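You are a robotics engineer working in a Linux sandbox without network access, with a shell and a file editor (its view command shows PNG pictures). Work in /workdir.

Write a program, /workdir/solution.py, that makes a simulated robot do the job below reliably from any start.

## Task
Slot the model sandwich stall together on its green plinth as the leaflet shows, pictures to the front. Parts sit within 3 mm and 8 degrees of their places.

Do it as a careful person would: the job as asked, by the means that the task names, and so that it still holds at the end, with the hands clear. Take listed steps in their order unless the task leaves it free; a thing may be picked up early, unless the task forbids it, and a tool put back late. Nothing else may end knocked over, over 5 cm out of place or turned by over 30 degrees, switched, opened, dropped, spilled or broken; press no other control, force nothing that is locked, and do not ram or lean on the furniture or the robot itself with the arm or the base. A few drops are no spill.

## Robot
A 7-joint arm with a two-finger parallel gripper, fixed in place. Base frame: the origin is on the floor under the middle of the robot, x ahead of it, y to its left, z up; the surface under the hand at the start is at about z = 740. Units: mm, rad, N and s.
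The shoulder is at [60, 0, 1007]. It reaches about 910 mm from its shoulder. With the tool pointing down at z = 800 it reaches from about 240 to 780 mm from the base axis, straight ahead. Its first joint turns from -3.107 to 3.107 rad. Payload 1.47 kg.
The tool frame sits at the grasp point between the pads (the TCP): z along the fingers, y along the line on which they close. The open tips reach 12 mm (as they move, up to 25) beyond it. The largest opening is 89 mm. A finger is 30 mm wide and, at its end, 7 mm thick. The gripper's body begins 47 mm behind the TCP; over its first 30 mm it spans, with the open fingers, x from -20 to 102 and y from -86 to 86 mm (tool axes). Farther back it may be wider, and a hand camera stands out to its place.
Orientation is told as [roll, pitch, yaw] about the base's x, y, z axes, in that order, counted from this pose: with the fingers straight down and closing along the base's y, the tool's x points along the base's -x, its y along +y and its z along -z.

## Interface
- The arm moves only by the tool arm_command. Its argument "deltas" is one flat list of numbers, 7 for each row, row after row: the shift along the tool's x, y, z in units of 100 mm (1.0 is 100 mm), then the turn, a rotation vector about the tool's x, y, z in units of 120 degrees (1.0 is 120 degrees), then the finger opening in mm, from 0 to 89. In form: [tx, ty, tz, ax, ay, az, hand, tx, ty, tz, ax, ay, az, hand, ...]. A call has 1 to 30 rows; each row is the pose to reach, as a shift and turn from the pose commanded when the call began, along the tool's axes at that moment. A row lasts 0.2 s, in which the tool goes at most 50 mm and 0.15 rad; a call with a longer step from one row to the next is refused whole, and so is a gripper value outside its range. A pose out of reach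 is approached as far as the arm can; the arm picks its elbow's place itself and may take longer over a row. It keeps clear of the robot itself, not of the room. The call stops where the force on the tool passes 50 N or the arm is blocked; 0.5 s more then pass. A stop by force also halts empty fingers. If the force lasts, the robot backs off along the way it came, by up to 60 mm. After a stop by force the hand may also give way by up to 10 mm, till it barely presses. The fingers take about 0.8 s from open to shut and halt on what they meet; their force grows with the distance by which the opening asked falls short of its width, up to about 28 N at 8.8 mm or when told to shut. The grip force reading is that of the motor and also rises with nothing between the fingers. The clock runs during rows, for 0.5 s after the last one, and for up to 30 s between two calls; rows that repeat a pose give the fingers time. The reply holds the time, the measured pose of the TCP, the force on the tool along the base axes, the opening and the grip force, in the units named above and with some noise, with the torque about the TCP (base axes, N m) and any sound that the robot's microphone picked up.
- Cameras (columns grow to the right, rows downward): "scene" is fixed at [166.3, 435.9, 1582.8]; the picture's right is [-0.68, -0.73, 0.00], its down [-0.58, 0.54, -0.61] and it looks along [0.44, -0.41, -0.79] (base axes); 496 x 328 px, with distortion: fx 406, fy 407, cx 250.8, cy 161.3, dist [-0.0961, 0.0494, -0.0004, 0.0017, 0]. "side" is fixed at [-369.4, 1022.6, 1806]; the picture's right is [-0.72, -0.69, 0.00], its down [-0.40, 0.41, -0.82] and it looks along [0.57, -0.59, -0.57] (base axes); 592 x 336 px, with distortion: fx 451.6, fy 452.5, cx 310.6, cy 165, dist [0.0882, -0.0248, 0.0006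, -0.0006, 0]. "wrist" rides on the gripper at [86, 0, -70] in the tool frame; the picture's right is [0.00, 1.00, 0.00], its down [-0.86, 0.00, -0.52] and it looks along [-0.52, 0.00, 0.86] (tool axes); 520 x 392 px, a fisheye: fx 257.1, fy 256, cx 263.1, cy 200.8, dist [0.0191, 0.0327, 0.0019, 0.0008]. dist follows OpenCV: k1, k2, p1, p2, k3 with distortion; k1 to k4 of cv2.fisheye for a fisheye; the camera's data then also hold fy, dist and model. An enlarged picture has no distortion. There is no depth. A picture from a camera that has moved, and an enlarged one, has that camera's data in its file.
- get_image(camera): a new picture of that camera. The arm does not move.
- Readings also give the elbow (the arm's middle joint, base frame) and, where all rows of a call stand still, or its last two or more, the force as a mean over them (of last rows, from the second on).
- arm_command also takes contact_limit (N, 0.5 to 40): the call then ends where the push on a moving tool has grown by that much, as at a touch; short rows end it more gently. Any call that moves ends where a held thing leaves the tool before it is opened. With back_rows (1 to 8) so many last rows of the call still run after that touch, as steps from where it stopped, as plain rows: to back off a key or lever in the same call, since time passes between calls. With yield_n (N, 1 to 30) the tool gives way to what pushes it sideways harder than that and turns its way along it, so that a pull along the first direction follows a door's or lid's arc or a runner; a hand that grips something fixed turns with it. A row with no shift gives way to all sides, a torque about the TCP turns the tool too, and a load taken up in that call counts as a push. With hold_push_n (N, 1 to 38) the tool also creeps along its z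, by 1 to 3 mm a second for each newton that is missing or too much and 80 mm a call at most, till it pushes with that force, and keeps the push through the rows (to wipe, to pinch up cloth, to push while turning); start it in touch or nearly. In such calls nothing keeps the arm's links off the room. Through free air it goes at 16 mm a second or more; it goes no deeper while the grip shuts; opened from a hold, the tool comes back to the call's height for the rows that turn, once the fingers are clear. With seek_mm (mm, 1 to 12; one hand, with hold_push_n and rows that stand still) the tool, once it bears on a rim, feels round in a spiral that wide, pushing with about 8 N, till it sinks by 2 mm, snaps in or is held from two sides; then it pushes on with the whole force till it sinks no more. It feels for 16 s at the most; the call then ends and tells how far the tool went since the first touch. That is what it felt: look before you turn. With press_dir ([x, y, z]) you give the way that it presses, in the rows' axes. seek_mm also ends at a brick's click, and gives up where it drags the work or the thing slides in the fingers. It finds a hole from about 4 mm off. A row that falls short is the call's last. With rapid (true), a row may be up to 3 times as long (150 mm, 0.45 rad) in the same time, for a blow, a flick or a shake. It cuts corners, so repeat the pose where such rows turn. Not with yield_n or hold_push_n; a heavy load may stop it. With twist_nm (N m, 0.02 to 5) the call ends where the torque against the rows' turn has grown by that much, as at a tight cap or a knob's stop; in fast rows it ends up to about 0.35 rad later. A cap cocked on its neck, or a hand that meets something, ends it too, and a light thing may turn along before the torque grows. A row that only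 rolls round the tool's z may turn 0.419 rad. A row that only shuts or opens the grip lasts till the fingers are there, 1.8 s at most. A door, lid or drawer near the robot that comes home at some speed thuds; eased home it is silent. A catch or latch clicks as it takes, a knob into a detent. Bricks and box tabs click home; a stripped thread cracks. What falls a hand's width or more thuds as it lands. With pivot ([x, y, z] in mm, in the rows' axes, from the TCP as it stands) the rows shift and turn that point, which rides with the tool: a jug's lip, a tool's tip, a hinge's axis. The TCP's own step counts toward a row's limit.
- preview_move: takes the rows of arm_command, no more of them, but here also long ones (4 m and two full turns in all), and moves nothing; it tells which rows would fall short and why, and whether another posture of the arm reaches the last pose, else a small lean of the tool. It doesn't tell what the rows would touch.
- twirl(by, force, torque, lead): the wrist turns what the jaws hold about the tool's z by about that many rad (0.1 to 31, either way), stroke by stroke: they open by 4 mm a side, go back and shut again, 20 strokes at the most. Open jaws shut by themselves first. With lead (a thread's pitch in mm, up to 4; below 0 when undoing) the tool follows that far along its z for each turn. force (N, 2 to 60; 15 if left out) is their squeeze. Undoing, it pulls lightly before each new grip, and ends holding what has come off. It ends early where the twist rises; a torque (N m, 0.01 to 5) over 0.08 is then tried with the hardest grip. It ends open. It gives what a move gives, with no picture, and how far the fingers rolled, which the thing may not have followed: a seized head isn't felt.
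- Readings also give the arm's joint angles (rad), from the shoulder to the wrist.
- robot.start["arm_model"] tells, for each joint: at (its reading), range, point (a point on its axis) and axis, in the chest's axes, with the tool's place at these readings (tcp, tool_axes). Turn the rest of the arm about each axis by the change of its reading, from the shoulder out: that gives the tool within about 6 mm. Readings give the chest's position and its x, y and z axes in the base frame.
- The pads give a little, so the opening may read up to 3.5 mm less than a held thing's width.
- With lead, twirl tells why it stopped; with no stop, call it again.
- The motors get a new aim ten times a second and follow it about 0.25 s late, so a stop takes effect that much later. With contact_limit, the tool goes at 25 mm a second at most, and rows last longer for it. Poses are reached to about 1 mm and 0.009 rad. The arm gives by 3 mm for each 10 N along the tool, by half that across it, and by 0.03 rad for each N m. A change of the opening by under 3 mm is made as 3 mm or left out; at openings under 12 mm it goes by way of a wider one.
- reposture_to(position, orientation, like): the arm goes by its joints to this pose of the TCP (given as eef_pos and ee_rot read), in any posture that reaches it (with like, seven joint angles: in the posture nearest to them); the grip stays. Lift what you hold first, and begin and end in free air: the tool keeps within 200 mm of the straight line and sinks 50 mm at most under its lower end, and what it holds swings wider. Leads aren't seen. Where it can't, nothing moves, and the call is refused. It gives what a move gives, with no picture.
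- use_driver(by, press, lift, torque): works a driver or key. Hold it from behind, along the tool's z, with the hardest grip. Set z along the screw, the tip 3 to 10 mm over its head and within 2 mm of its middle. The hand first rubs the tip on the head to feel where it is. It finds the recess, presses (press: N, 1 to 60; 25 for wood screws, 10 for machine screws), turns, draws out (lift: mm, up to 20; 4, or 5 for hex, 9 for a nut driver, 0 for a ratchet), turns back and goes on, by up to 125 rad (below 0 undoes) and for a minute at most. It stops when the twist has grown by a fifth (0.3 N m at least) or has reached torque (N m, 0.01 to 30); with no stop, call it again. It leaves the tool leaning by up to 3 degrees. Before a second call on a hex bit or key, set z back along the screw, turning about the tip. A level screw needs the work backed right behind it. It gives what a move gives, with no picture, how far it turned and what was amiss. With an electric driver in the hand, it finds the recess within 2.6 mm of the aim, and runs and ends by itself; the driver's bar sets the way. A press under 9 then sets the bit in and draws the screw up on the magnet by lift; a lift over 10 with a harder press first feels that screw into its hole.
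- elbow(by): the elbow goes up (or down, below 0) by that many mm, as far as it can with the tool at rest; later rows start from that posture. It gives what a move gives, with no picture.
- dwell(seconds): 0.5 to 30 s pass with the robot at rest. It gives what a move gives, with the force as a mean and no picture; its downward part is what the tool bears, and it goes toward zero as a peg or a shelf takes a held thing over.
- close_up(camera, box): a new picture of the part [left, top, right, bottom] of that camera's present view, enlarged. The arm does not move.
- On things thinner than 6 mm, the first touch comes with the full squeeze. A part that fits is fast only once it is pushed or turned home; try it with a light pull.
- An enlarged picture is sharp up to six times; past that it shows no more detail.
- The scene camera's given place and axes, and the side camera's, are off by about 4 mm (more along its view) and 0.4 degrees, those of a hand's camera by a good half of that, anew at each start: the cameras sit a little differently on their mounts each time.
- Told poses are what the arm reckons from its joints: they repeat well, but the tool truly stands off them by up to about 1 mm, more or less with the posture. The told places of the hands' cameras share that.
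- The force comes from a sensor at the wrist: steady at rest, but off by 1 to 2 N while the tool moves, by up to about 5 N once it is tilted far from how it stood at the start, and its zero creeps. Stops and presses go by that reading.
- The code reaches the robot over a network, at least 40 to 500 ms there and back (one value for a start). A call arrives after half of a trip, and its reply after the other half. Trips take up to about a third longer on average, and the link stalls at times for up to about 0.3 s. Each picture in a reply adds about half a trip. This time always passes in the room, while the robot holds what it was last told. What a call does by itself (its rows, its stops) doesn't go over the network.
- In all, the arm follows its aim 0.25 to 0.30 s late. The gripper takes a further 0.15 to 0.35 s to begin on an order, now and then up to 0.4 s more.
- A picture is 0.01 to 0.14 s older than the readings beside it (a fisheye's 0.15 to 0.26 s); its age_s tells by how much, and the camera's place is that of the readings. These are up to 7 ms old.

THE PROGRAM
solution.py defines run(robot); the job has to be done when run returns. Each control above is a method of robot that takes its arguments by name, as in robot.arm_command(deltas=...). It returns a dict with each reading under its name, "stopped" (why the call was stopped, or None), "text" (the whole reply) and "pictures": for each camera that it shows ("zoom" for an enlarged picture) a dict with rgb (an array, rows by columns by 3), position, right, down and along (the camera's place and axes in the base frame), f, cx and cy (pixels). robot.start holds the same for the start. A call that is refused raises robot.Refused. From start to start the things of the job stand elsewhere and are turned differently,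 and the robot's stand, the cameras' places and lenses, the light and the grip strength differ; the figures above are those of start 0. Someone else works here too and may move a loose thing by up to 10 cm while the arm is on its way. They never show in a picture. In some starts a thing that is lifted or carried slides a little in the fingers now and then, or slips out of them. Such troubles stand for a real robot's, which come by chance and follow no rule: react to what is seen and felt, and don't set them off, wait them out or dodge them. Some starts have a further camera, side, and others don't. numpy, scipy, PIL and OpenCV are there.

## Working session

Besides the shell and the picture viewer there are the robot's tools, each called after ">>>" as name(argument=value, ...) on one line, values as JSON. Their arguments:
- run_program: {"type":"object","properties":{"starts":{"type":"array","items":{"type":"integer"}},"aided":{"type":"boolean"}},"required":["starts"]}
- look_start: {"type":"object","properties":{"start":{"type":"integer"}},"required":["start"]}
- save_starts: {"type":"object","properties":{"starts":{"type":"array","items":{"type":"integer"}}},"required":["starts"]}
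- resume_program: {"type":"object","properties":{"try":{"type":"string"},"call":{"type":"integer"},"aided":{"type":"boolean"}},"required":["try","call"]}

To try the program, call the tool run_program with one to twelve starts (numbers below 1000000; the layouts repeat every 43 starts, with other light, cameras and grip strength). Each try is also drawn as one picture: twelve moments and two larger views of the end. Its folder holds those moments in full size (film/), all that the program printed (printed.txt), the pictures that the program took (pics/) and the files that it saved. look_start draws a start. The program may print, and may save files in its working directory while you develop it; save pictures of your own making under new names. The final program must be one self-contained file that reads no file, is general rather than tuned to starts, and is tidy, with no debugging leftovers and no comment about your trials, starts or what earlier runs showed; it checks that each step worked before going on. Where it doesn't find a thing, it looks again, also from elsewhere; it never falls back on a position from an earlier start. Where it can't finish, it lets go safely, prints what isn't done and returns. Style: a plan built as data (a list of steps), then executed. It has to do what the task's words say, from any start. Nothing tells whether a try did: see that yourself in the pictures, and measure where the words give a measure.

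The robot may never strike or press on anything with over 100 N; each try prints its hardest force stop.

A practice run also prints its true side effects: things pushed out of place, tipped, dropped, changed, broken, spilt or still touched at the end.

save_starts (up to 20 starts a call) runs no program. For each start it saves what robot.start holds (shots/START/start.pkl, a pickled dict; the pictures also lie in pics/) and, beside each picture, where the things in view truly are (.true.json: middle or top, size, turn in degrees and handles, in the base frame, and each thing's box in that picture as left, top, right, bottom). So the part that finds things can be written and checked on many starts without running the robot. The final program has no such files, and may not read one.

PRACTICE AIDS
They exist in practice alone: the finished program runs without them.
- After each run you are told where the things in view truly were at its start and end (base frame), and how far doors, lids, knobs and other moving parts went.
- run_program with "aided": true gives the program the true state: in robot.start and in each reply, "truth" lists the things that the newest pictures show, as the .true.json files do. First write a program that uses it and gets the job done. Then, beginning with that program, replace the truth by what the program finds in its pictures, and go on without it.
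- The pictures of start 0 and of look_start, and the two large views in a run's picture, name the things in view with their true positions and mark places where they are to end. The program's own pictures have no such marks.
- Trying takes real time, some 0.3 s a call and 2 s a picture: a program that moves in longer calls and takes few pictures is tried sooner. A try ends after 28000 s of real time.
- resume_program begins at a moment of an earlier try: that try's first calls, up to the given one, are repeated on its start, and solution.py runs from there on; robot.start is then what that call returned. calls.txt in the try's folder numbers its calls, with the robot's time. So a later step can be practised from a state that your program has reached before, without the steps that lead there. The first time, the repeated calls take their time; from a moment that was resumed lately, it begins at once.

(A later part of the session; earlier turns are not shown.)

```bash
cd /workdir; ls; wc -l src/*; cat build.sh; cat src/8_job.py
```

```text
build.sh
cases
dev
m.png
m2.png
pics
runs
shots
solution.py
src
start0
tru.py
   302 src/1_shapes.py
   137 src/2_kit.py
   414 src/3_vision.py
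   222 src/4_arm.py
    64 src/5_plan.py
   343 src/6_look.py
   289 src/7_hold.py
   439 src/8_job.py
  2210 total
#!/bin/bash
# ./build.sh [final | extra.py]
cd /workdir; cat src/[0-9]*.py > solution.py
if [ "$1" != final ]; then [ -n "$1" ] && cat "$1" >> solution.py; cat dev/wrap.py >> solution.py; fi
python3 -c "import ast;ast.parse(open('/workdir/solution.py').read())" && wc -l solution.py


# ---------------------------------------------------------------- the job

AIMS = grid(0, 3.5, 0.1)[:, :2]


def window(aim, size):
    """For each of the AIMS, from 0 to 1, whether it lies within that size of this one."""
    return 1 / (1 + (((AIMS - aim) / size) ** 6).sum(-1))


def chances(step, stops):
    """How likely each of the AIMS is the right one, given where the part has come to a stop so far."""
    chance = 1 / (1 + ((AIMS / (0.7, 0.4)) ** 2).sum(1)) ** 2.5
    rim = np.percentile([step.depth] + [stop[2] for stop in stops], 75)
    for stop in stops:
        caught = window(stop[:2], np.add(step.play, step.bevel))
        chance *= 0.1 + caught if stop[2] < rim - 1 else 1 - 0.7 * caught
        chance *= 1 - 0.85 * window(stop[:2], step.play)
    return chance


def detour(start, end):
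    """The bends, in the plinth's frame, of a short way round the stall, rather by its front."""
    def cost(bends):
        path = [start * (1, 1, 0), *bends, end * (1, 1, 0)]
        points = np.vstack([along(a, b, 5) for a, b in zip(path, path[1:])])
        over = (abs(points - (-40, 32, 0)) < (80, 42, 1)).all(1)
        return len(points) + 12 * over.sum() + sum(90 + y / 4 for _, y, _ in bends)

    bends = corners((-145, 65), (-45, 100), (0,))
    return min((way for count in range(3) for way in itertools.permutations(bends, count)), key=cost)


class Job(Workplace):
    """Takes the parts and fits them."""

    def __init__(self, robot):
        super().__init__(robot)
        self.grip, self.balks, self.doubt = None, 0, False
        self.misses, self.mended = collections.Counter(), collections.Counter()
        self.used = collections.defaultdict(list)

    def place_of(self, name):
        """A thing's place in the plinth's frame, of the ways it may face the one nearest to its own."""
        step, now = STEPS[name], inv(self.plinth.pose) @ self.things[name].pose
        return min((at(*step.place) @ rz(turn) for turn in step.turns), key=lambda p: apart(p, now)[1])

    def in_place(self, part, lean=6.0):
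        """Whether the part's foot is at its place, and it leans no more than that."""
        distance, angle = apart(part.pose, self.plinth.pose @ self.place_of(part.name))
        return (distance < 2.8 and angle_between(part.pose[:3, 2], UP) < lean
                and (part.shape.profile or angle < 7))

    def is_true(self, part):
        """Whether a fitted part stands true enough, also for what it has to bear."""
        off = part.centre - apply(self.plinth.pose @ self.place_of(part.name), part.shape.centre)
        bears = part.name in TABS and part.name in MOUTHS
        return norm(off[:2]) < 2.2 and self.in_place(part, 1.9 if bears else 6)

    def goal_of(self, step, turn):
        """Where the part is to end, given how the things that take it stand."""
        if step.onto[0] not in STEPS:
            return upright(self.things[step.onto[0]].pose @ at(*step.place) @ rz(turn)) @ step.rest
        ideal, actual = [], []
        for name in step.onto:
            mouth = [(x, 0, MOUTHS[name]) for x in (-10, 10)]
            ideal += list(apply(self.place_of(name), mouth))
            actual += list(apply(inv(self.plinth.pose) @ self.things[name].pose, mouth))
        ideal, actual = (np.array(points)[:, :2] @ (1, 1j) for points in (ideal, actual))
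        yaw = np.angle(((actual - actual.mean()) * np.conj(ideal - ideal.mean())).sum())
        middle = actual.mean() + (complex(*step.place[:2]) - ideal.mean()) * np.exp(1j * yaw)
        local = at(middle.real, middle.imag, step.place[2]) @ rz(np.degrees(yaw) + turn)
        return upright(self.plinth.pose @ local)

    def approaches(self, part, where, grip):
        """The poses, with the part not yet between the fingers, from which the hand may go straight to it."""
        goal, alone = where @ grip.entry, Room([Thing(part.name, part.shape, where)])
        for shift in (way_out(self.room(), goal, grip.opening), 30 * UP, 60 * UP):
            nears = [pose(shift * share) @ goal for share in (1, 1.4, 1.8)]
            yield next((near for near in nears if alone.left(near, 0) > 5), nears[-1])

    def fetch(self, step, part):
        """Takes the part so that it can go in, at once or after new grips; tells whether it could."""
        for grip, where, _ in Ways(self, step).plans(grips_for(step), Halt(part.pose), (5, 2)):
            if any(self.way_to(near, grip.opening) for near in self.approaches(part, where, grip)):
                self.doubt |= part.parent is None and norm(part.centre - self.plinth.centre) < 150
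                part.put(where)
                self.pick(part, grip)
                return True
        return False

    def come_near(self, part, grip):
        if not any(self.travel(near, grip.opening) for near in self.approaches(part, part.pose, grip)):
            raise Trouble(f"there is no way to the {part.name}")

    def grasp(self, part, grip):
        """Goes straight to the part and closes the fingers; tells whether they hold it."""
        arm, goal = self.arm, part.pose @ grip.entry
        if not all(arm.line(stop, contact_limit=5) for stop in (between(goal, arm.pose, 0.12), goal)):
            return False
        if grip.by_edges:
            self.reach_down(part.pose[:3, :3] @ grip.reach, grip)
        arm.fingers(grip.shut)
        return grip.holds(arm.gap) and arm.gap < grip.width + 2 + abs(grip.skew) / 3

    def pick(self, part, grip):
        self.haunts[part] = [part.pose]
        self.come_near(part, grip)
        if not self.refit(part):
            self.lost.add(part)
            raise Trouble(f"the {part.name} is not where it was")
        if not self.grasp(part, grip):
            self.misses[part, grip.width] += 1
            self.lost.add(part)
            raise Trouble(f"the fingers did not get hold of the {part.name}")
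        self.held, self.grip, self.balks, self.haunts[part] = part, grip, 0, [part.pose]
        part.put(part.pose, self.hand)
        part.local = pinched(part, grip)
        self.arm.shift(UP * 24, step=4, contact_limit=12)
        self.check_hold()
        self.step_aside()

    def step_aside(self):
        """Moves the held part off a neighbour that it would brush on its way up."""
        arm, room = self.arm, self.room()
        shifts = [rz(way)[:3, 0] * length for length in (0, 8, 18) for way in range(0, 360, 45)][7:]
        best = max(shifts, key=lambda shift: min(
            room.left(pose(shift + z * UP) @ arm.pose, arm.gap, self.held, 3) for z in range(0, 61, 15)))
        if best.any():
            arm.shift(best, step=4, contact_limit=3)

    def reach_down(self, way, grip):
        """Feels for what a plate lies on, and leaves room for the fingers to lengthen as they close."""
        arm = self.arm
        if not arm.shift(way + 3 * unit(way), step=1.5, contact_limit=2):
            arm.line(arm.pose @ at(0, 0, min(0, tip_of(grip.opening) - tip_of(grip.width) + 1.5)))

    def check_hold(self):
        if not self.grip.holds(self.arm.gap):
            raise Trouble(f"the {self.held.name} has slipped out")

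    def draw_back(self):
        self.arm.shift(way_out(self.room(), self.arm.pose, self.arm.gap), step=7, contact_limit=6)

    def let_go(self, where, parent=None):
        """Opens the fingers, takes the part to be at that pose and draws the hand away."""
        self.arm.fingers(self.grip.opening)
        self.held.put(where, parent)
        self.held = None
        self.draw_back()

    def nudge(self, step, part):
        """Pushes a part that cannot be taken as it lies into the open."""
        arm, ways = self.arm, Ways(self, step)
        pushes = list(itertools.islice(ways.pushes(), 8))
        good = ((shift, start) for stops in range(2) for shift, start in pushes
                if ways.leads_on(Halt(pose(shift) @ part.pose), stops))
        for shift, start in itertools.chain(good, pushes):
            if self.travel(pose(way_out(self.room(), start, 0)) @ start, 0):
                break
        else:
            raise Hopeless(f"there is no way to hold the {part.name}")
        self.doubt = True
        self.lost.add(part)
        self.used[part].append(start)
        if not arm.line(start, step=6, contact_limit=3):
            raise Trouble(f"the fingers met something beside the {part.name}")
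        arm.shift(UP * (3.5 if arm.shift(-6.5 * UP, step=1.5, contact_limit=2) else 1.3))
        before = arm.pose[:3, 3]
        arm.shift(shift + 4 * unit(shift), step=5, contact_limit=3)
        arm.shift(3 * UP - 4 * unit(shift))
        part.put(pose((arm.pose[:3, 3] - before) * (1, 1, 0)) @ part.pose)
        self.haunts[part] = [part.pose]
        self.draw_back()

    def deliver(self, step, part):
        """Fits the held part, or else leaves it where it can be taken with a better grip."""
        grip = Grip(inv(part.local), self.grip.width, 0)
        for _, _, halt in Ways(self, step).plans([grip], None, (12, 5, 2, 1)):
            self.used[part].append(halt.where)
            if self.seat(halt.step, part, halt.turn) if halt.step else self.put_down(part, halt.where):
                return
            self.used[part].pop()
        raise Trouble(f"there is no place for the {part.name}")

    def carry(self, part, where):
        """Brings the held part to a pose, by the stall's side rather than over it; tells whether it could."""
        goal, there = where @ inv(part.local), apply(where, part.shape.centre)
        if self.fitted() and part.name != "roof" and self.way_to(goal):
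            for bend in detour(*apply(inv(self.plinth.pose), [part.centre, there])):
                shift = apply(self.plinth.pose, bend) - there
                shift[2] = max(0.0, self.plinth.pose[2, 3] + 15 - apply(where, part.shape.skin)[:, 2].min())
                self.travel(pose(shift) @ goal)
        return self.travel(goal)

    def put_down(self, part, spot):
        """Brings the held part over a spot on the bench, if there is a way, and lowers it till it touches."""
        arm = self.arm
        if not self.carry(part, pose(21 * UP) @ spot):
            return False
        arm.line(pose(8 * UP) @ spot @ inv(part.local), step=4, contact_limit=3)
        self.check_hold()
        self.measure_held(arm.look(surround(part, 12)), self.overview(surround(part, 12)))
        arm.shift(-22 * UP, step=2, contact_limit=2, rest=0)
        self.check_hold()
        self.let_go(pose((part.centre - apply(spot, part.shape.centre)) * (1, 1, 0) - 4 * UP) @ spot)
        return True

    def seat(self, step, part, turn):
        """Brings the held part beside its place, if there is a way, slides it in and lets go."""
        base, goal = self.board if "board" in step.onto else self.plinth, self.goal_of(step, turn)
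        wait = pose(base.pose[:3, :3] @ (*step.aside, step.depth + 15)) @ goal
        self.haunts[part][1:] = [goal]
        if not self.carry(part, wait):
            return False
        self.sight(step, part, turn)
        if self.shifted(step):
            return False
        self.feel_in(step, part, turn)
        self.let_go(self.goal_of(step, turn), base)
        return True

    def sight(self, step, part, turn):
        """Measures what takes the held part, and the part, which may have slid in the fingers."""
        self.check_hold()
        mouth = pose(step.depth * UP) @ self.goal_of(step, turn)
        view = self.arm.look(np.vstack([surround(part, 10), apply(mouth, part.shape.skin)]))
        base = self.board if "board" in step.onto else self.plinth
        before, seen = base.pose, self.refit_base([view], base)
        scene = self.overview(surround(part, 15))
        seen = seen or self.refit_base([scene], base)
        self.doubt |= apart(base.pose, before)[0] > 2.5
        for thing in (self.things[name] for name in step.onto if name in STEPS):
            seen |= self.fit_leaning([view], thing, (0.4, 0.4, 0.1, 0.4, 0.2, 0.4)) > 0.8
        if not seen and base is self.plinth:
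            self.lost.add(self.plinth)
            raise Trouble("the plinth is not where it was")
        self.measure_held(view, scene)

    def measure_held(self, view, scene):
        """Fits the held part. It may have slid or turned between the pads, but that needs good evidence."""
        part, grip, before = self.held, self.grip, self.held.local
        across = abs(grip.hand[:3, 1])
        spread = np.maximum(np.r_[2 - 1.6 * across, 0.4 + 2.6 * across], 1.5 * grip.by_edges)
        spread, fine = ((2.5, 1, 2.5, 2, 4, 0), (0.7, 0.7, 0.5, 1, 1, 0)) if part.shape.profile else (
            spread, (0.4, 0.4, 0.1, 0.3, 0.2, 0.3))

        def weigh(_views, _part, quality):
            return quality - 0.012 * min(8.0, mismatch(part.shape, part.local, before))

        slides = [pose(-by * self.arm.pose[2, :3]) @ before for by in (0, 4, 8, 13)]
        if self.best_fit([view, scene], part, slides, spread, weigh) < 0.68:
            moves = [pose(by * ry(way)[:3, 0]) for by in (7, 16) for way in range(0, 360, 45)]
            moves += [about(grip.pads, ry(turn)) for turn in (-25, -16, -8, 8, 16, 25)]
            self.best_fit([view, scene], part, [part.local] + [move @ before for move in moves], spread, weigh)
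        if not grip.by_edges:
            self.fit([view], [part], {part: fine})

    def feel_in(self, step, part, turn):
        """Lowers the part at the likeliest spot, again and again, till it slides home."""
        arm, stops, height = self.arm, [], step.depth + 11
        skin = apply(step.rest, part.shape.skin)
        lead = skin[skin[:, 2] < skin[:, 2].min() + 0.5].mean(0) if step.depth < 30 else 36 * UP

        def offset():
            return apply(step.rest @ inv(self.goal_of(step, turn)) @ part.pose @ inv(step.rest), lead) - lead

        for attempt in range(18):
            goal, chance = self.goal_of(step, turn) @ inv(step.rest), chances(step, stops)
            trials = AIMS[np.argsort(-chance)[:200]]
            best = trials[np.argmax(window(trials[:, None], step.play) @ chance)]
            for _ in range(5):
                wanted = goal @ at(*best, height) @ step.rest @ inv(part.local)
                if apart(arm.pose, wanted)[1] < 0.35:
                    wanted = pose(goal[:3, :3] @ (np.r_[best, height] - offset())) @ arm.pose
                arm.line(wanted, step=4, contact_limit=4)
                if (window(offset()[:2], step.play) - 0.7 * window(best, step.play)) @ chance > 0:
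                    break
            arm.shift(-UP * (offset()[2] + 3 - step.home[0]), step=3, rest=0,
                      contact_limit=2.5 if self.grip.by_edges else 4)
            self.check_hold()
            as_before = attempt % (1 if self.grip.by_edges else 6) and abs(offset()[2] - stops[-1][2]) < 2.5
            if abs(offset()[2]) > 0.85 * step.home[1] and not as_before:
                self.sight(step, part, turn)
            if offset()[2] < step.home[0]:
                self.balks += 1
                raise Trouble(f"the {part.name} has missed its place")
            if offset()[2] < step.home[1]:
                return
            stops.append(offset())
            height = offset()[2] + 3.5
            arm.shift(UP * 3.5, rest=0)
        self.balks += 1
        raise Trouble(f"the {part.name} does not go in")

    def fit_leaning(self, views, part, spread):
        """Fits a part that is at its place, where plates may lean as far as their slots let them."""
        guesses = [part.local]
        if part.name in TABS:
            guesses += [upright(part.local) @ rx(lean) for lean in (-3, 3)]
        if part.name in ("roof", "sign"):
            guesses += [self.place_of(part.name) @ at(x, 0, 0) for x in (-4, 0, 4)]
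        return self.best_fit(views, part, guesses, spread,
                             lambda _, thing, quality: quality * (1 - 0.03 * angle_between(thing.pose[:3, 2], UP)))

    def check(self, part):
        """Looks whether the fitted part is at its place, from other sides too if in doubt."""
        arm, before = self.arm, part.local
        spread = (0.8, 0.8, 1.2, 1, 1, 0 if part.shape.profile else 1)
        views = [arm.look(surround(part, 10)), self.overview(surround(self.plinth, 40))]
        for yaws in ((), (135, 90), (-135, -90)):
            if self.go_and_see(part.centre, 220, yaws):
                views = [view for view in views if view.camera is self.wrist][-1:]
                views.append(arm.look(surround(part, 15)))
            part.local = before
            if self.fit_leaning(views, part, spread) > 0.5 and self.in_place(part):
                return
        self.lost.add(part)
        raise Trouble(f"the {part.name} does not sit at its place")

    def inspect(self):
        """Looks the stall over from two sides, and sets straight what has come to lean."""
        arm, plinth = self.arm, self.plinth
        self.locate(plinth)
        for _ in range(3):
            points = np.vstack([surround(thing, 12) for thing in (plinth, *self.fitted())])
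            views = [arm.look(points) for yaws in ((-120, -90, -150), (120, 90, 150))
                     if self.go_and_see(plinth.centre + 45 * UP, 270, yaws, 10)]
            if not self.refit_base(views, plinth):
                self.find(plinth)
            self.refit_base(views, self.board)
            leaning = [part for part in self.fitted() if self.leans(views, part)]
            if not any(self.straighten(part) for part in reversed(leaning)):
                break
        self.doubt = False

    def leans(self, views, part):
        """Measures a fitted part, and tells whether it surely stands too far off."""
        before = part.local
        if self.fit_leaning(views, part, (0.8, 0.8, 0.3, 1, 0.5, 0 if part.shape.profile else 0.7)) < 0.6:
            part.local = before
            return False
        return not part.shape.profile and not self.is_true(part)

    def straighten(self, part):
        """Takes a fitted part, if there is room for that, and moves it back without lifting it."""
        arm, room, place = self.arm, self.room(part), self.plinth.pose @ self.place_of(part.name)
        grips = sorted((grip for grip in grips_for(STEPS[part.name]) if grip.cost < 10),
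                       key=lambda grip: grip.cost + 0.5 * angle_between(grip.hand[:3, 2], -UP))
        self.mended[part.name] += 1
        grip = next((grip for grip in grips
                     if suits(arm.chain, room, part.pose @ grip.hand, grip, 30, 3)), None)
        if grip is None:
            return False
        self.come_near(part, grip)
        if self.grasp(part, grip):
            arm.line(place @ grip.hand, step=1.5, contact_limit=5)
            part.put(place, self.plinth)
        arm.fingers(grip.opening)
        self.draw_back()
        return True

    def shifted(self, step):
        """Whether a part that is to take the step's part leans, and may yet be set straight."""
        return any(not self.is_true(self.things[name]) and self.mended[name] < 3
                   for name in step.onto if name in STEPS)

    def do(self, step):
        """Does a step, from whatever state its part is in."""
        part = self.things[step.part]
        for _ in range(14):
            self.locate(self.plinth)
            self.locate(part)
            if self.held is None:
                if self.in_place(part):
                    return part.put(part.pose, self.plinth)
                if self.fitted() and self.doubt or self.shifted(step):
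                    self.inspect()
                if not self.fetch(step, part):
                    self.nudge(step, part)
                    continue
            self.deliver(step, part)
            if self.in_place(part):
                return self.check(part)
            self.haunts[part] = [part.pose]
            self.lost.add(part)
        raise Hopeless(f"no grip on the {part.name} lets it go in")

    def recover(self):
        """Gets the hand clear after a trouble, and notes a part that has left it."""
        arm = self.arm
        arm.follow([arm.pose], rest=4)
        self.doubt |= norm((arm.pose[:3, 3] - self.plinth.centre)[:2]) < 200 if self.fitted() else False
        if self.held is None:
            arm.fingers(arm.gap + 10 if arm.opening < arm.gap - 1 else arm.opening)
        elif not self.grip.holds(arm.gap):
            self.held.put(self.held.pose)
            self.lost.add(self.held)
            self.used[self.held].clear()
            self.held = None
        arm.shift(UP * 30, step=5, contact_limit=10)

    def persist(self, action, *arguments):
        """Does something, trying anew after a trouble; tells whether it is done."""
        for _ in range(10):
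            try:
                action(*arguments)
                return True
            except Trouble as trouble:
                print(f"Trouble: {trouble}.")
                with contextlib.suppress(Trouble):
                    self.recover()
                if isinstance(trouble, Hopeless):
                    break
        return False

    def withdraw(self):
        """Takes a part that is still held back to where it came from, and the hand well clear."""
        arm = self.arm
        if self.held is not None:
            if self.travel(pose(25 * UP) @ self.haunts[self.held][0] @ inv(self.held.local)):
                self.check_hold()
            arm.shift(-300 * UP, step=4, contact_limit=2)
            self.let_go(self.held.pose)
        if self.plinth.local is None or not self.go_and_see(self.plinth.centre, 330):
            arm.shift(80 * UP, contact_limit=5)


def run(robot):
    job, left = Job(robot), list(PLAN)
    if job.persist(job.survey):
        while left and job.persist(job.do, left[0]):
            del left[0]
    if not left:
        job.persist(job.inspect)
    job.persist(job.withdraw)
    print(f"Not fitted: {', '.join(step.part for step in left)}." if left else "The stall is complete.")
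```

```bash
cd /workdir; cat src/6_look.py
```

```text
# ---------------------------------------------------------------- looking

AHEAD = np.array([550.0, 60.0, BENCH])
VANTAGES = corners((390, 620), (-400, -150, 100, 350), (BENCH,))


def surround(thing, margin):
    """Points that take in a thing with a margin round it."""
    points = apply(thing.pose, np.vstack(thing.shape.solids))
    return (points[:, None] + margin * np.vstack([np.eye(3), -np.eye(3)])).reshape(-1, 3)


def viewpoint(point, yaw, lean, distance):
    """The hand's pose from which its camera sees the point from that side, clear of the fingers."""
    ahead = np.array([86, 0, -70]) + distance * np.array([-0.26, 0, 0.966])
    return pose(point) @ rz(yaw) @ ry(-lean) @ DOWN @ pose(-ahead)


def upright(where):
    result = swing(where[:3, 2], UP) @ where
    result[:3, 3] = where[:3, 3]
    return result


class Workplace:
    """Keeps track of where the things are, and takes the hand about among them."""

    def __init__(self, robot):
        self.arm = Arm(robot)
        self.hand, self.wrist = self.arm.hand, self.arm.cameras["wrist"]
        self.things = {name: Thing(name, shape) for name, shape in SHAPES.items()}
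        self.board, self.plinth = self.things["board"], self.things["plinth"]
        self.surroundings = Thing("surroundings", surroundings(143), np.eye(4), self.board)
        self.backdrop = Thing("backdrop", surroundings(190), np.eye(4), self.board)
        self.lost, self.haunts, self.clutter, self.earlier, self.held = set(), {}, [], [], None

    def present(self):
        return [thing for thing in self.things.values()
                if thing.local is not None and thing not in self.lost]

    def fitted(self):
        return [thing for thing in self.present() if thing.parent is self.plinth]

    def room(self, without=None, clutter=True):
        standing = [thing for thing in self.things.values() if thing.local is not None
                    and thing not in (self.held, without) and thing not in self.lost - {self.plinth}]
        if self.board.local is not None:
            standing.append(self.surroundings)
        return Room([self.arm.base, *standing, *self.clutter * clutter])

    def floor_at(self, points):
        """The points, each put down on what a thing would lie on there."""
        points = np.array(points, float)
        points[:, 2] = BENCH + 16 if self.board.local is None else self.board.pose[2, 3] - 16
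        for thing in (self.board, self.plinth):
            if thing in self.present():
                flat = apply(inv(thing.pose), points) * (1, 1, 0)
                points[thing.shape.distance(flat - UP) < 0, 2] = thing.pose[2, 3]
        return points

    def way_to(self, goal, opening=None):
        gap = opening or self.arm.gap
        return (route(self.arm, goal, self.room(), gap, self.held)
                or self.clutter and route(self.arm, goal, self.room(clutter=False), gap, self.held))

    def travel(self, goal, opening=None):
        """Takes the hand to the goal; tells whether there was a way."""
        arm = self.arm
        if opening is not None and opening < arm.gap - 4:
            arm.fingers(opening)
        for again in range(3):
            arm.raise_elbow()
            rows = self.way_to(goal, opening)
            if not rows:
                return False
            arm.opening = arm.opening if opening is None else opening
            if not arm.follow(rows):
                if arm.stopped:
                    raise Trouble(f"the arm stopped on its way ({arm.stopped})")
                return False
            distance, angle = apart(arm.pose, goal)
            if distance < 3 + again and angle < 1.5 + again:
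                return True
        return False

    def go_and_see(self, point, distance, yaws=(-90, 90, 180), slant=0):
        """Takes the camera to where it sees the point, from the first side that it can."""
        room = self.room()
        for (far, lean), yaw in itertools.product(((0, slant), (0, 0), (60, 0), (0, 20), (60, 30)), yaws):
            goal = viewpoint(point, yaw, lean, distance + far)
            if room.left(goal, self.arm.gap, self.held) > 12 and self.travel(goal):
                return True
        return False

    def fit(self, views, shown, free):
        return fit(views, shown, free, list(dict.fromkeys([self.hand, *self.present(), *shown])))

    def adjust(self, views, shown, mover, spread, least):
        """Keeps a fit if it has at least that quality, and tells whether it has."""
        before = mover.local
        if self.fit(views, [shown], {mover: spread}) >= least:
            return True
        mover.local = before
        return False

    def best_fit(self, views, thing, guesses, spread, weigh=lambda views, thing, quality: quality):
        """Fits a thing from each guess at its local pose, keeps the best and tells its quality."""
        quality, thing.local = self.fits(views, thing, guesses, spread, weigh)[0]
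        return quality

    def fits(self, views, thing, guesses, spread, weigh):
        """The quality and the local pose of the fit from each guess, the best first."""
        tried = [(0.0, thing.local)]
        for thing.local in guesses:
            quality = weigh(views, thing, self.fit(views, [thing], {thing: spread}))
            tried.append((quality, thing.local))
        return sorted(tried, key=lambda item: -item[0])

    def overview(self, points):
        """The scene camera's view of the points, aligned on the plinth if that shows well."""
        view = self.arm.look(np.vstack([points, surround(self.plinth, 0)]), "scene")
        self.adjust([view], self.plinth, view.camera, (1, 1, 0.5, 0, 0, 0.05), 0.8)
        return view

    def survey(self):
        """Finds the plinth, the board and the parts that may have rolled off it."""
        arm, plinth, board = self.arm, self.plinth, self.board
        for thing in self.things.values():
            thing.put(None)
        self.find(plinth)
        board.put(plinth.pose @ inv(at(*HOLDERS["plinth"])))
        parts = [thing for thing in self.things.values() if thing not in (board, plinth)]
        for part in parts:
            part.put(board.pose @ at(*HOLDERS[part.name]), board)
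        plinth_views = self.calibrate()
        board.put(plinth.pose @ inv(at(*HOLDERS["plinth"])))
        views = []
        for point in apply(board.pose, [(-150, 0, 0), (150, 0, 0)]):
            if self.go_and_see(point, 330):
                views.append(arm.look(grid(point, 200, 200)))
        self.fit(views, [board], {board: (25, 25, 0, 0, 0, 5)})
        if self.fit(views, [board], {board: (2, 2, 0, 0, 0, 0.4)}) < 0.5:
            raise Trouble("the parts board was not found")
        scene = arm.look(surround(board, 20), "scene")
        for reach in (4, 1):
            self.fit([scene], self.present(), {scene.camera: reach * np.repeat((1, 0.1), 3)})
        loose = [part for part in parts if part.shape.profile]
        self.lost |= {part for part in loose if not self.confirm(part)}
        for part in loose:
            with contextlib.suppress(Hopeless):
                self.locate(part)
        self.earlier = plinth_views + views
        for view in self.earlier:
            view.known |= {thing: thing.pose for thing in [*self.present(), self.backdrop]}

    def calibrate(self):
        """Feels how high the plinth is, then sees it from three sides to learn how the camera sits."""
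        arm, plinth = self.arm, self.plinth
        if (not self.travel(plinth.pose @ at(30, 0, tip_of(0) + 18) @ DOWN, 0)
                or arm.shift(-32 * UP, step=2.5, contact_limit=2.5)):
            raise Trouble("the fingers did not meet the plinth")
        plinth.local[2, 3] = arm.pose[2, 3] - tip_of(0)
        arm.shift(20 * UP)
        views = [arm.look(surround(plinth, 12)) for yaw in (-90, 180, 90)
                 if self.go_and_see(plinth.pose[:3, 3], 230, (yaw,))]
        for _ in range(2 * (len(views) > 1)):
            spots, terms = [], []
            for view in views:
                self.fit([view], [plinth], {plinth: (4, 4, 0, 0, 0, 1), self.wrist: (0, 0, 2, 0, 0, 0)})
                spots += list(plinth.local[:2, 3])
                terms += list(np.c_[np.eye(2), -view.where(self.hand)[:2, :2]])
            plinth.local[:2, 3], shift = np.linalg.lstsq(terms, spots, rcond=None)[0].reshape(2, 2)
            self.wrist.local = at(*shift, 0) @ self.wrist.local
        free = {plinth: (1, 1, 0, 0, 0, 0.5), self.wrist: (1.5, 1.5, 1.5, 0.25, 0.25, 0.25)}
        if len(views) < 2 or min(self.fit(views, [plinth], free) for _ in range(2)) < 0.8:
            self.wrist.local = arm.mount
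            raise Trouble("the plinth did not stay where it was seen")
        return views

    def confirm(self, part):
        """Whether a close look shows the part where it is thought to be."""
        return self.go_and_see(part.centre, 200) and self.refit(part)

    def refit(self, part):
        """Measures a part anew from where the hand is, and tells whether it is still there."""
        spread = (1.5, 1.5, 0.5, 1.5, 1.5, 0) if part.shape.profile else (1, 1, 0.2, 0.8, 0.2, 0.5)
        return self.adjust([self.arm.look(surround(part, 9))], part, part, spread, 0.55)

    def refit_base(self, views, base):
        """Measures the plinth or the board, which may have been pushed; tells whether that worked."""
        turn = 60 / base.shape.radius
        return any(self.adjust(views, base, base, (shift, shift, 0, 0, 0, turn * shift), least)
                   for shift, least in ((0.9, 0.8), (6.5, 0.85), (0.2, 0.62)))

    def others(self, thing):
        """All else that pictures may show."""
        things = [other for other in self.present() if not other.rides_on(thing)]
        return things + [self.hand] + [self.backdrop] * (self.board.local is not None)

    def look_for(self, thing, point, reach, height=0):
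        """A view round the point that tells for each pixel how much it looks like the thing."""
        view = self.arm.look(np.vstack([grid(point + z * UP, reach, reach) for z in (0, height)]))
        earlier = [old for old in self.earlier if thing in old.known and thing is not self.plinth]
        view.alike = likeness(view, thing, point, self.others(thing), earlier)
        return view

    def candidates(self, view, thing, places, gap, most):
        """Scores and poses of the thing at those of the places that the view shows."""
        places = places[norm(places[:, :2], axis=1) > 260]
        places = places[~view.hidden(places + 6 * UP, None, self.others(thing))]
        rests = lying(thing.shape, RESTS[thing.name], 15 if thing.shape.profile else 6)
        return search(view, thing.shape, rests, places, gap, most)

    def leads(self, thing, last):
        """The spots at which the thing may be: where it was taken from or brought to, then ever farther off."""
        haunts = [apply(haunt, thing.shape.centre) for haunt in self.haunts.get(thing, ())]
        yield from (self.floor_at([point])[0] for point in haunts if norm((point - last)[:2]) < 120)
        points = self.floor_at([last, last, *sorted(VANTAGES, key=lambda p: norm(p - last))])
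        for point, yaws in zip(points, itertools.cycle([(-90, 90, 180), (180, 90, -90)])):
            if self.go_and_see(point, 330, yaws):
                view = self.look_for(thing, point, 180)
                places = self.floor_at(grid(point, 280, max(4, thing.shape.radius / 20)))
                found = [(score, apply(guess, thing.shape.centre))
                         for score, guess in self.candidates(view, thing, places, 45, 12) if score > 0.06]
                found.sort(key=lambda item: -item[0] / (200**2 + norm(item[1] - last) ** 2))
                spots = [spot for k, (_, spot) in enumerate(found)
                         if all(norm(spot - better) > 30 for _, better in found[:k])]
                yield from spots[:3]

    def locate(self, thing):
        if thing in self.lost:
            self.find(thing)

    def find(self, thing):
        """Follows the leads; the less clear a sight of the thing is, the more others it has to beat."""
        last, sights = None if thing.local is None else thing.pose, []
        self.lost.add(thing)
        thing.put(last)
        for lead in self.leads(thing, AHEAD if last is None else thing.centre):
            sights.append(self.examine(thing, lead))
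            quality, thing.local, views = max(sights, key=lambda sight: sight[0])
            if quality > max(0.62, 0.8 - 0.04 * len(sights)):
                self.lost.remove(thing)
                if thing.name in TABS or thing.name == "counter":
                    self.tell_face(views, thing, last)
                return self.note_clutter(thing)
            thing.local = last
        raise Hopeless(f"the {thing.name} was not found")

    def examine(self, thing, point):
        """Looks at a spot from several sides; returns the quality and the pose of the best fit, and the views."""
        shape, views = thing.shape, []
        reach, spread = shape.radius + 35, (3, 3, 3, 5, 5, 5)
        if thing is self.plinth:
            spread = (4, 4, 10 * (self.board.local is None), 0, 0, 3)
        haunts = [haunt for haunt in self.haunts.get(thing, ())
                  if norm((apply(haunt, shape.centre) - point)[:2]) < 50]
        stall = np.vstack([point, *(apply(part.pose, part.shape.skin) for part in self.fitted())]) - point
        height = stall[norm(stall[:, :2], axis=1) < 45, 2].max()
        places = self.floor_at(grid(point, 36, max(2.4, shape.radius / 35)))
        levels = [places] + [places * (1, 1, 0) + (point[2] + height - 6) * UP] * int(height > 70)

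        def look_from(*sides):
            for yaws in sides:
                if self.go_and_see(point + height / 2 * UP, 170 + 0.8 * reach, yaws, 12):
                    views.append(self.look_for(thing, point, reach, height))

        def fits(known, found=()):
            guesses = [*known, *(where for _, where in found)]
            return self.fits(views, thing, guesses, spread, self.credence)

        look_from(*[(-90, 90), (180, 135, -135)][:1 if self.board.local is None else 2])
        flat = [found for view in views for level in levels
                for found in self.candidates(view, thing, level, 12, 4)]
        quality, thing.local = fits(haunts, flat)[0]
        if quality < 0.82 and thing is not self.plinth and any(view.alike.mean() > 0.01 for view in views):
            look_from((90, 45, -45))
            found = fits([*haunts, thing.local], tumble(views, shape, point, height, self.others(thing)))
            best = fits([], fits([], found[:4])[:3])[0][1]
            quality, thing.local = fits(best @ about(shape.centre, flip)
                                        for flip in (np.eye(4), rx(180), ry(180), rz(180)))[0]
        return quality, thing.local, views

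    def credence(self, views, thing, quality):
        """The quality of a fit, less if it is poor in one view, shows nothing new or sinks into other things."""
        points, others = apply(thing.pose, thing.shape.flesh), self.others(thing)
        values, worst = [], quality
        for view in views:
            seen = view.inside(view.project(points), 1) & ~view.hidden(points, None, others)
            values += list(view.sample(view.alike, points[seen]))
            marks = view.marks(thing, [thing, *others], 200)
            if len(marks[0]) > 12:
                worst = min(worst, quality_of(*view.edges_across(*marks, 4)[:2], np.zeros(1)))
        if len(values) < len(points) / 2:
            return 0.0
        if all(mismatch(thing.shape, thing.pose, haunt) > 8 for haunt in self.haunts.get(thing, ())):
            sunk = np.any([other.shape.distance(apply(inv(other.pose), points)) < -0.3 for other in others], 0)
            for base, place, turn, length in SLOTS if self.board.local is not None else ():
                inside = apply(inv(self.things[base].pose @ at(*place) @ rz(turn)), points)
                sunk &= (abs(inside) > (length / 2 + 1.5, 3, 13)).any(1)
            quality *= np.interp(sunk.mean(), (0.015, 0.1), (1, 0.2))
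        return (2 * quality + worst) / 3 * min(1.0, np.mean(values) / 0.2)

    def tell_face(self, views, part, before):
        """Takes a plain face for a plate's back; else the part faces as it did, and right way up."""
        if part.name == "counter":
            if part.pose[2, 2] < 0:
                part.local = part.local @ at(0, 0, 6) @ ry(180)
            wrong = part.pose[:3, 1] @ self.board.pose[:3, 1] < 0
        else:
            seen = [(*pattern(view, part, self.others(part)), view) for view in views]
            strength, square, view = max(seen, key=lambda item: item[1])
            wrong = part.pose[:3, 1] @ before[:3, 1] < 0
            if part.name in PLAIN_BACKED and square > 0.25:
                wrong = (apply(inv(part.pose), view.eye)[1] > 0) != (strength < 0.08)
        if wrong:
            part.local = part.local @ rz(180)

    def note_clutter(self, part):
        """Takes what is coloured on the bench round the part for something to keep off."""
        if part is self.plinth or part.centre[2] > self.board.pose[2, 3] + 25:
            return
        view = self.arm.look(grid(part.centre, 150, 150))
        points = self.floor_at(grid(part.centre, 200, 5))
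        seen = view.inside(view.project(points + 10 * UP), 1) & (points[:, 2] < self.board.pose[2, 3] - 8)
        seen &= apply(inv(self.board.pose), points)[:, 1] > -330
        seen &= ~view.hidden(points + 10 * UP, None, [self.surroundings])
        beyond = view.eye + 1.2 * (points + 10 * UP - view.eye)
        seen &= ~view.hidden(beyond, None, [self.hand, *self.present()])
        if seen.sum() < 500:
            return
        tint = view.sample(tints(view), points[seen] + 10 * UP)
        seen[seen] = norm(tint - np.median(tint, 0), axis=1) > 0.3
        mask = cv2.morphologyEx(seen.reshape(81, 81).astype(np.uint8), cv2.MORPH_OPEN, np.ones((4, 4)))
        count, labels = cv2.connectedComponents(mask)
        for label in range(1, count):
            foot = points[labels.ravel() == label]
            foot = foot[ConvexHull(foot[:, :2]).vertices]
            top = (3 * foot + foot.mean(0)) / 4 + 55 * UP
            heap = Thing("clutter", Shape([np.vstack([foot, foot + 25 * UP, top])]), np.eye(4))
            self.clutter = [old for old in self.clutter if norm(old.centre - heap.centre) > 20] + [heap]
```

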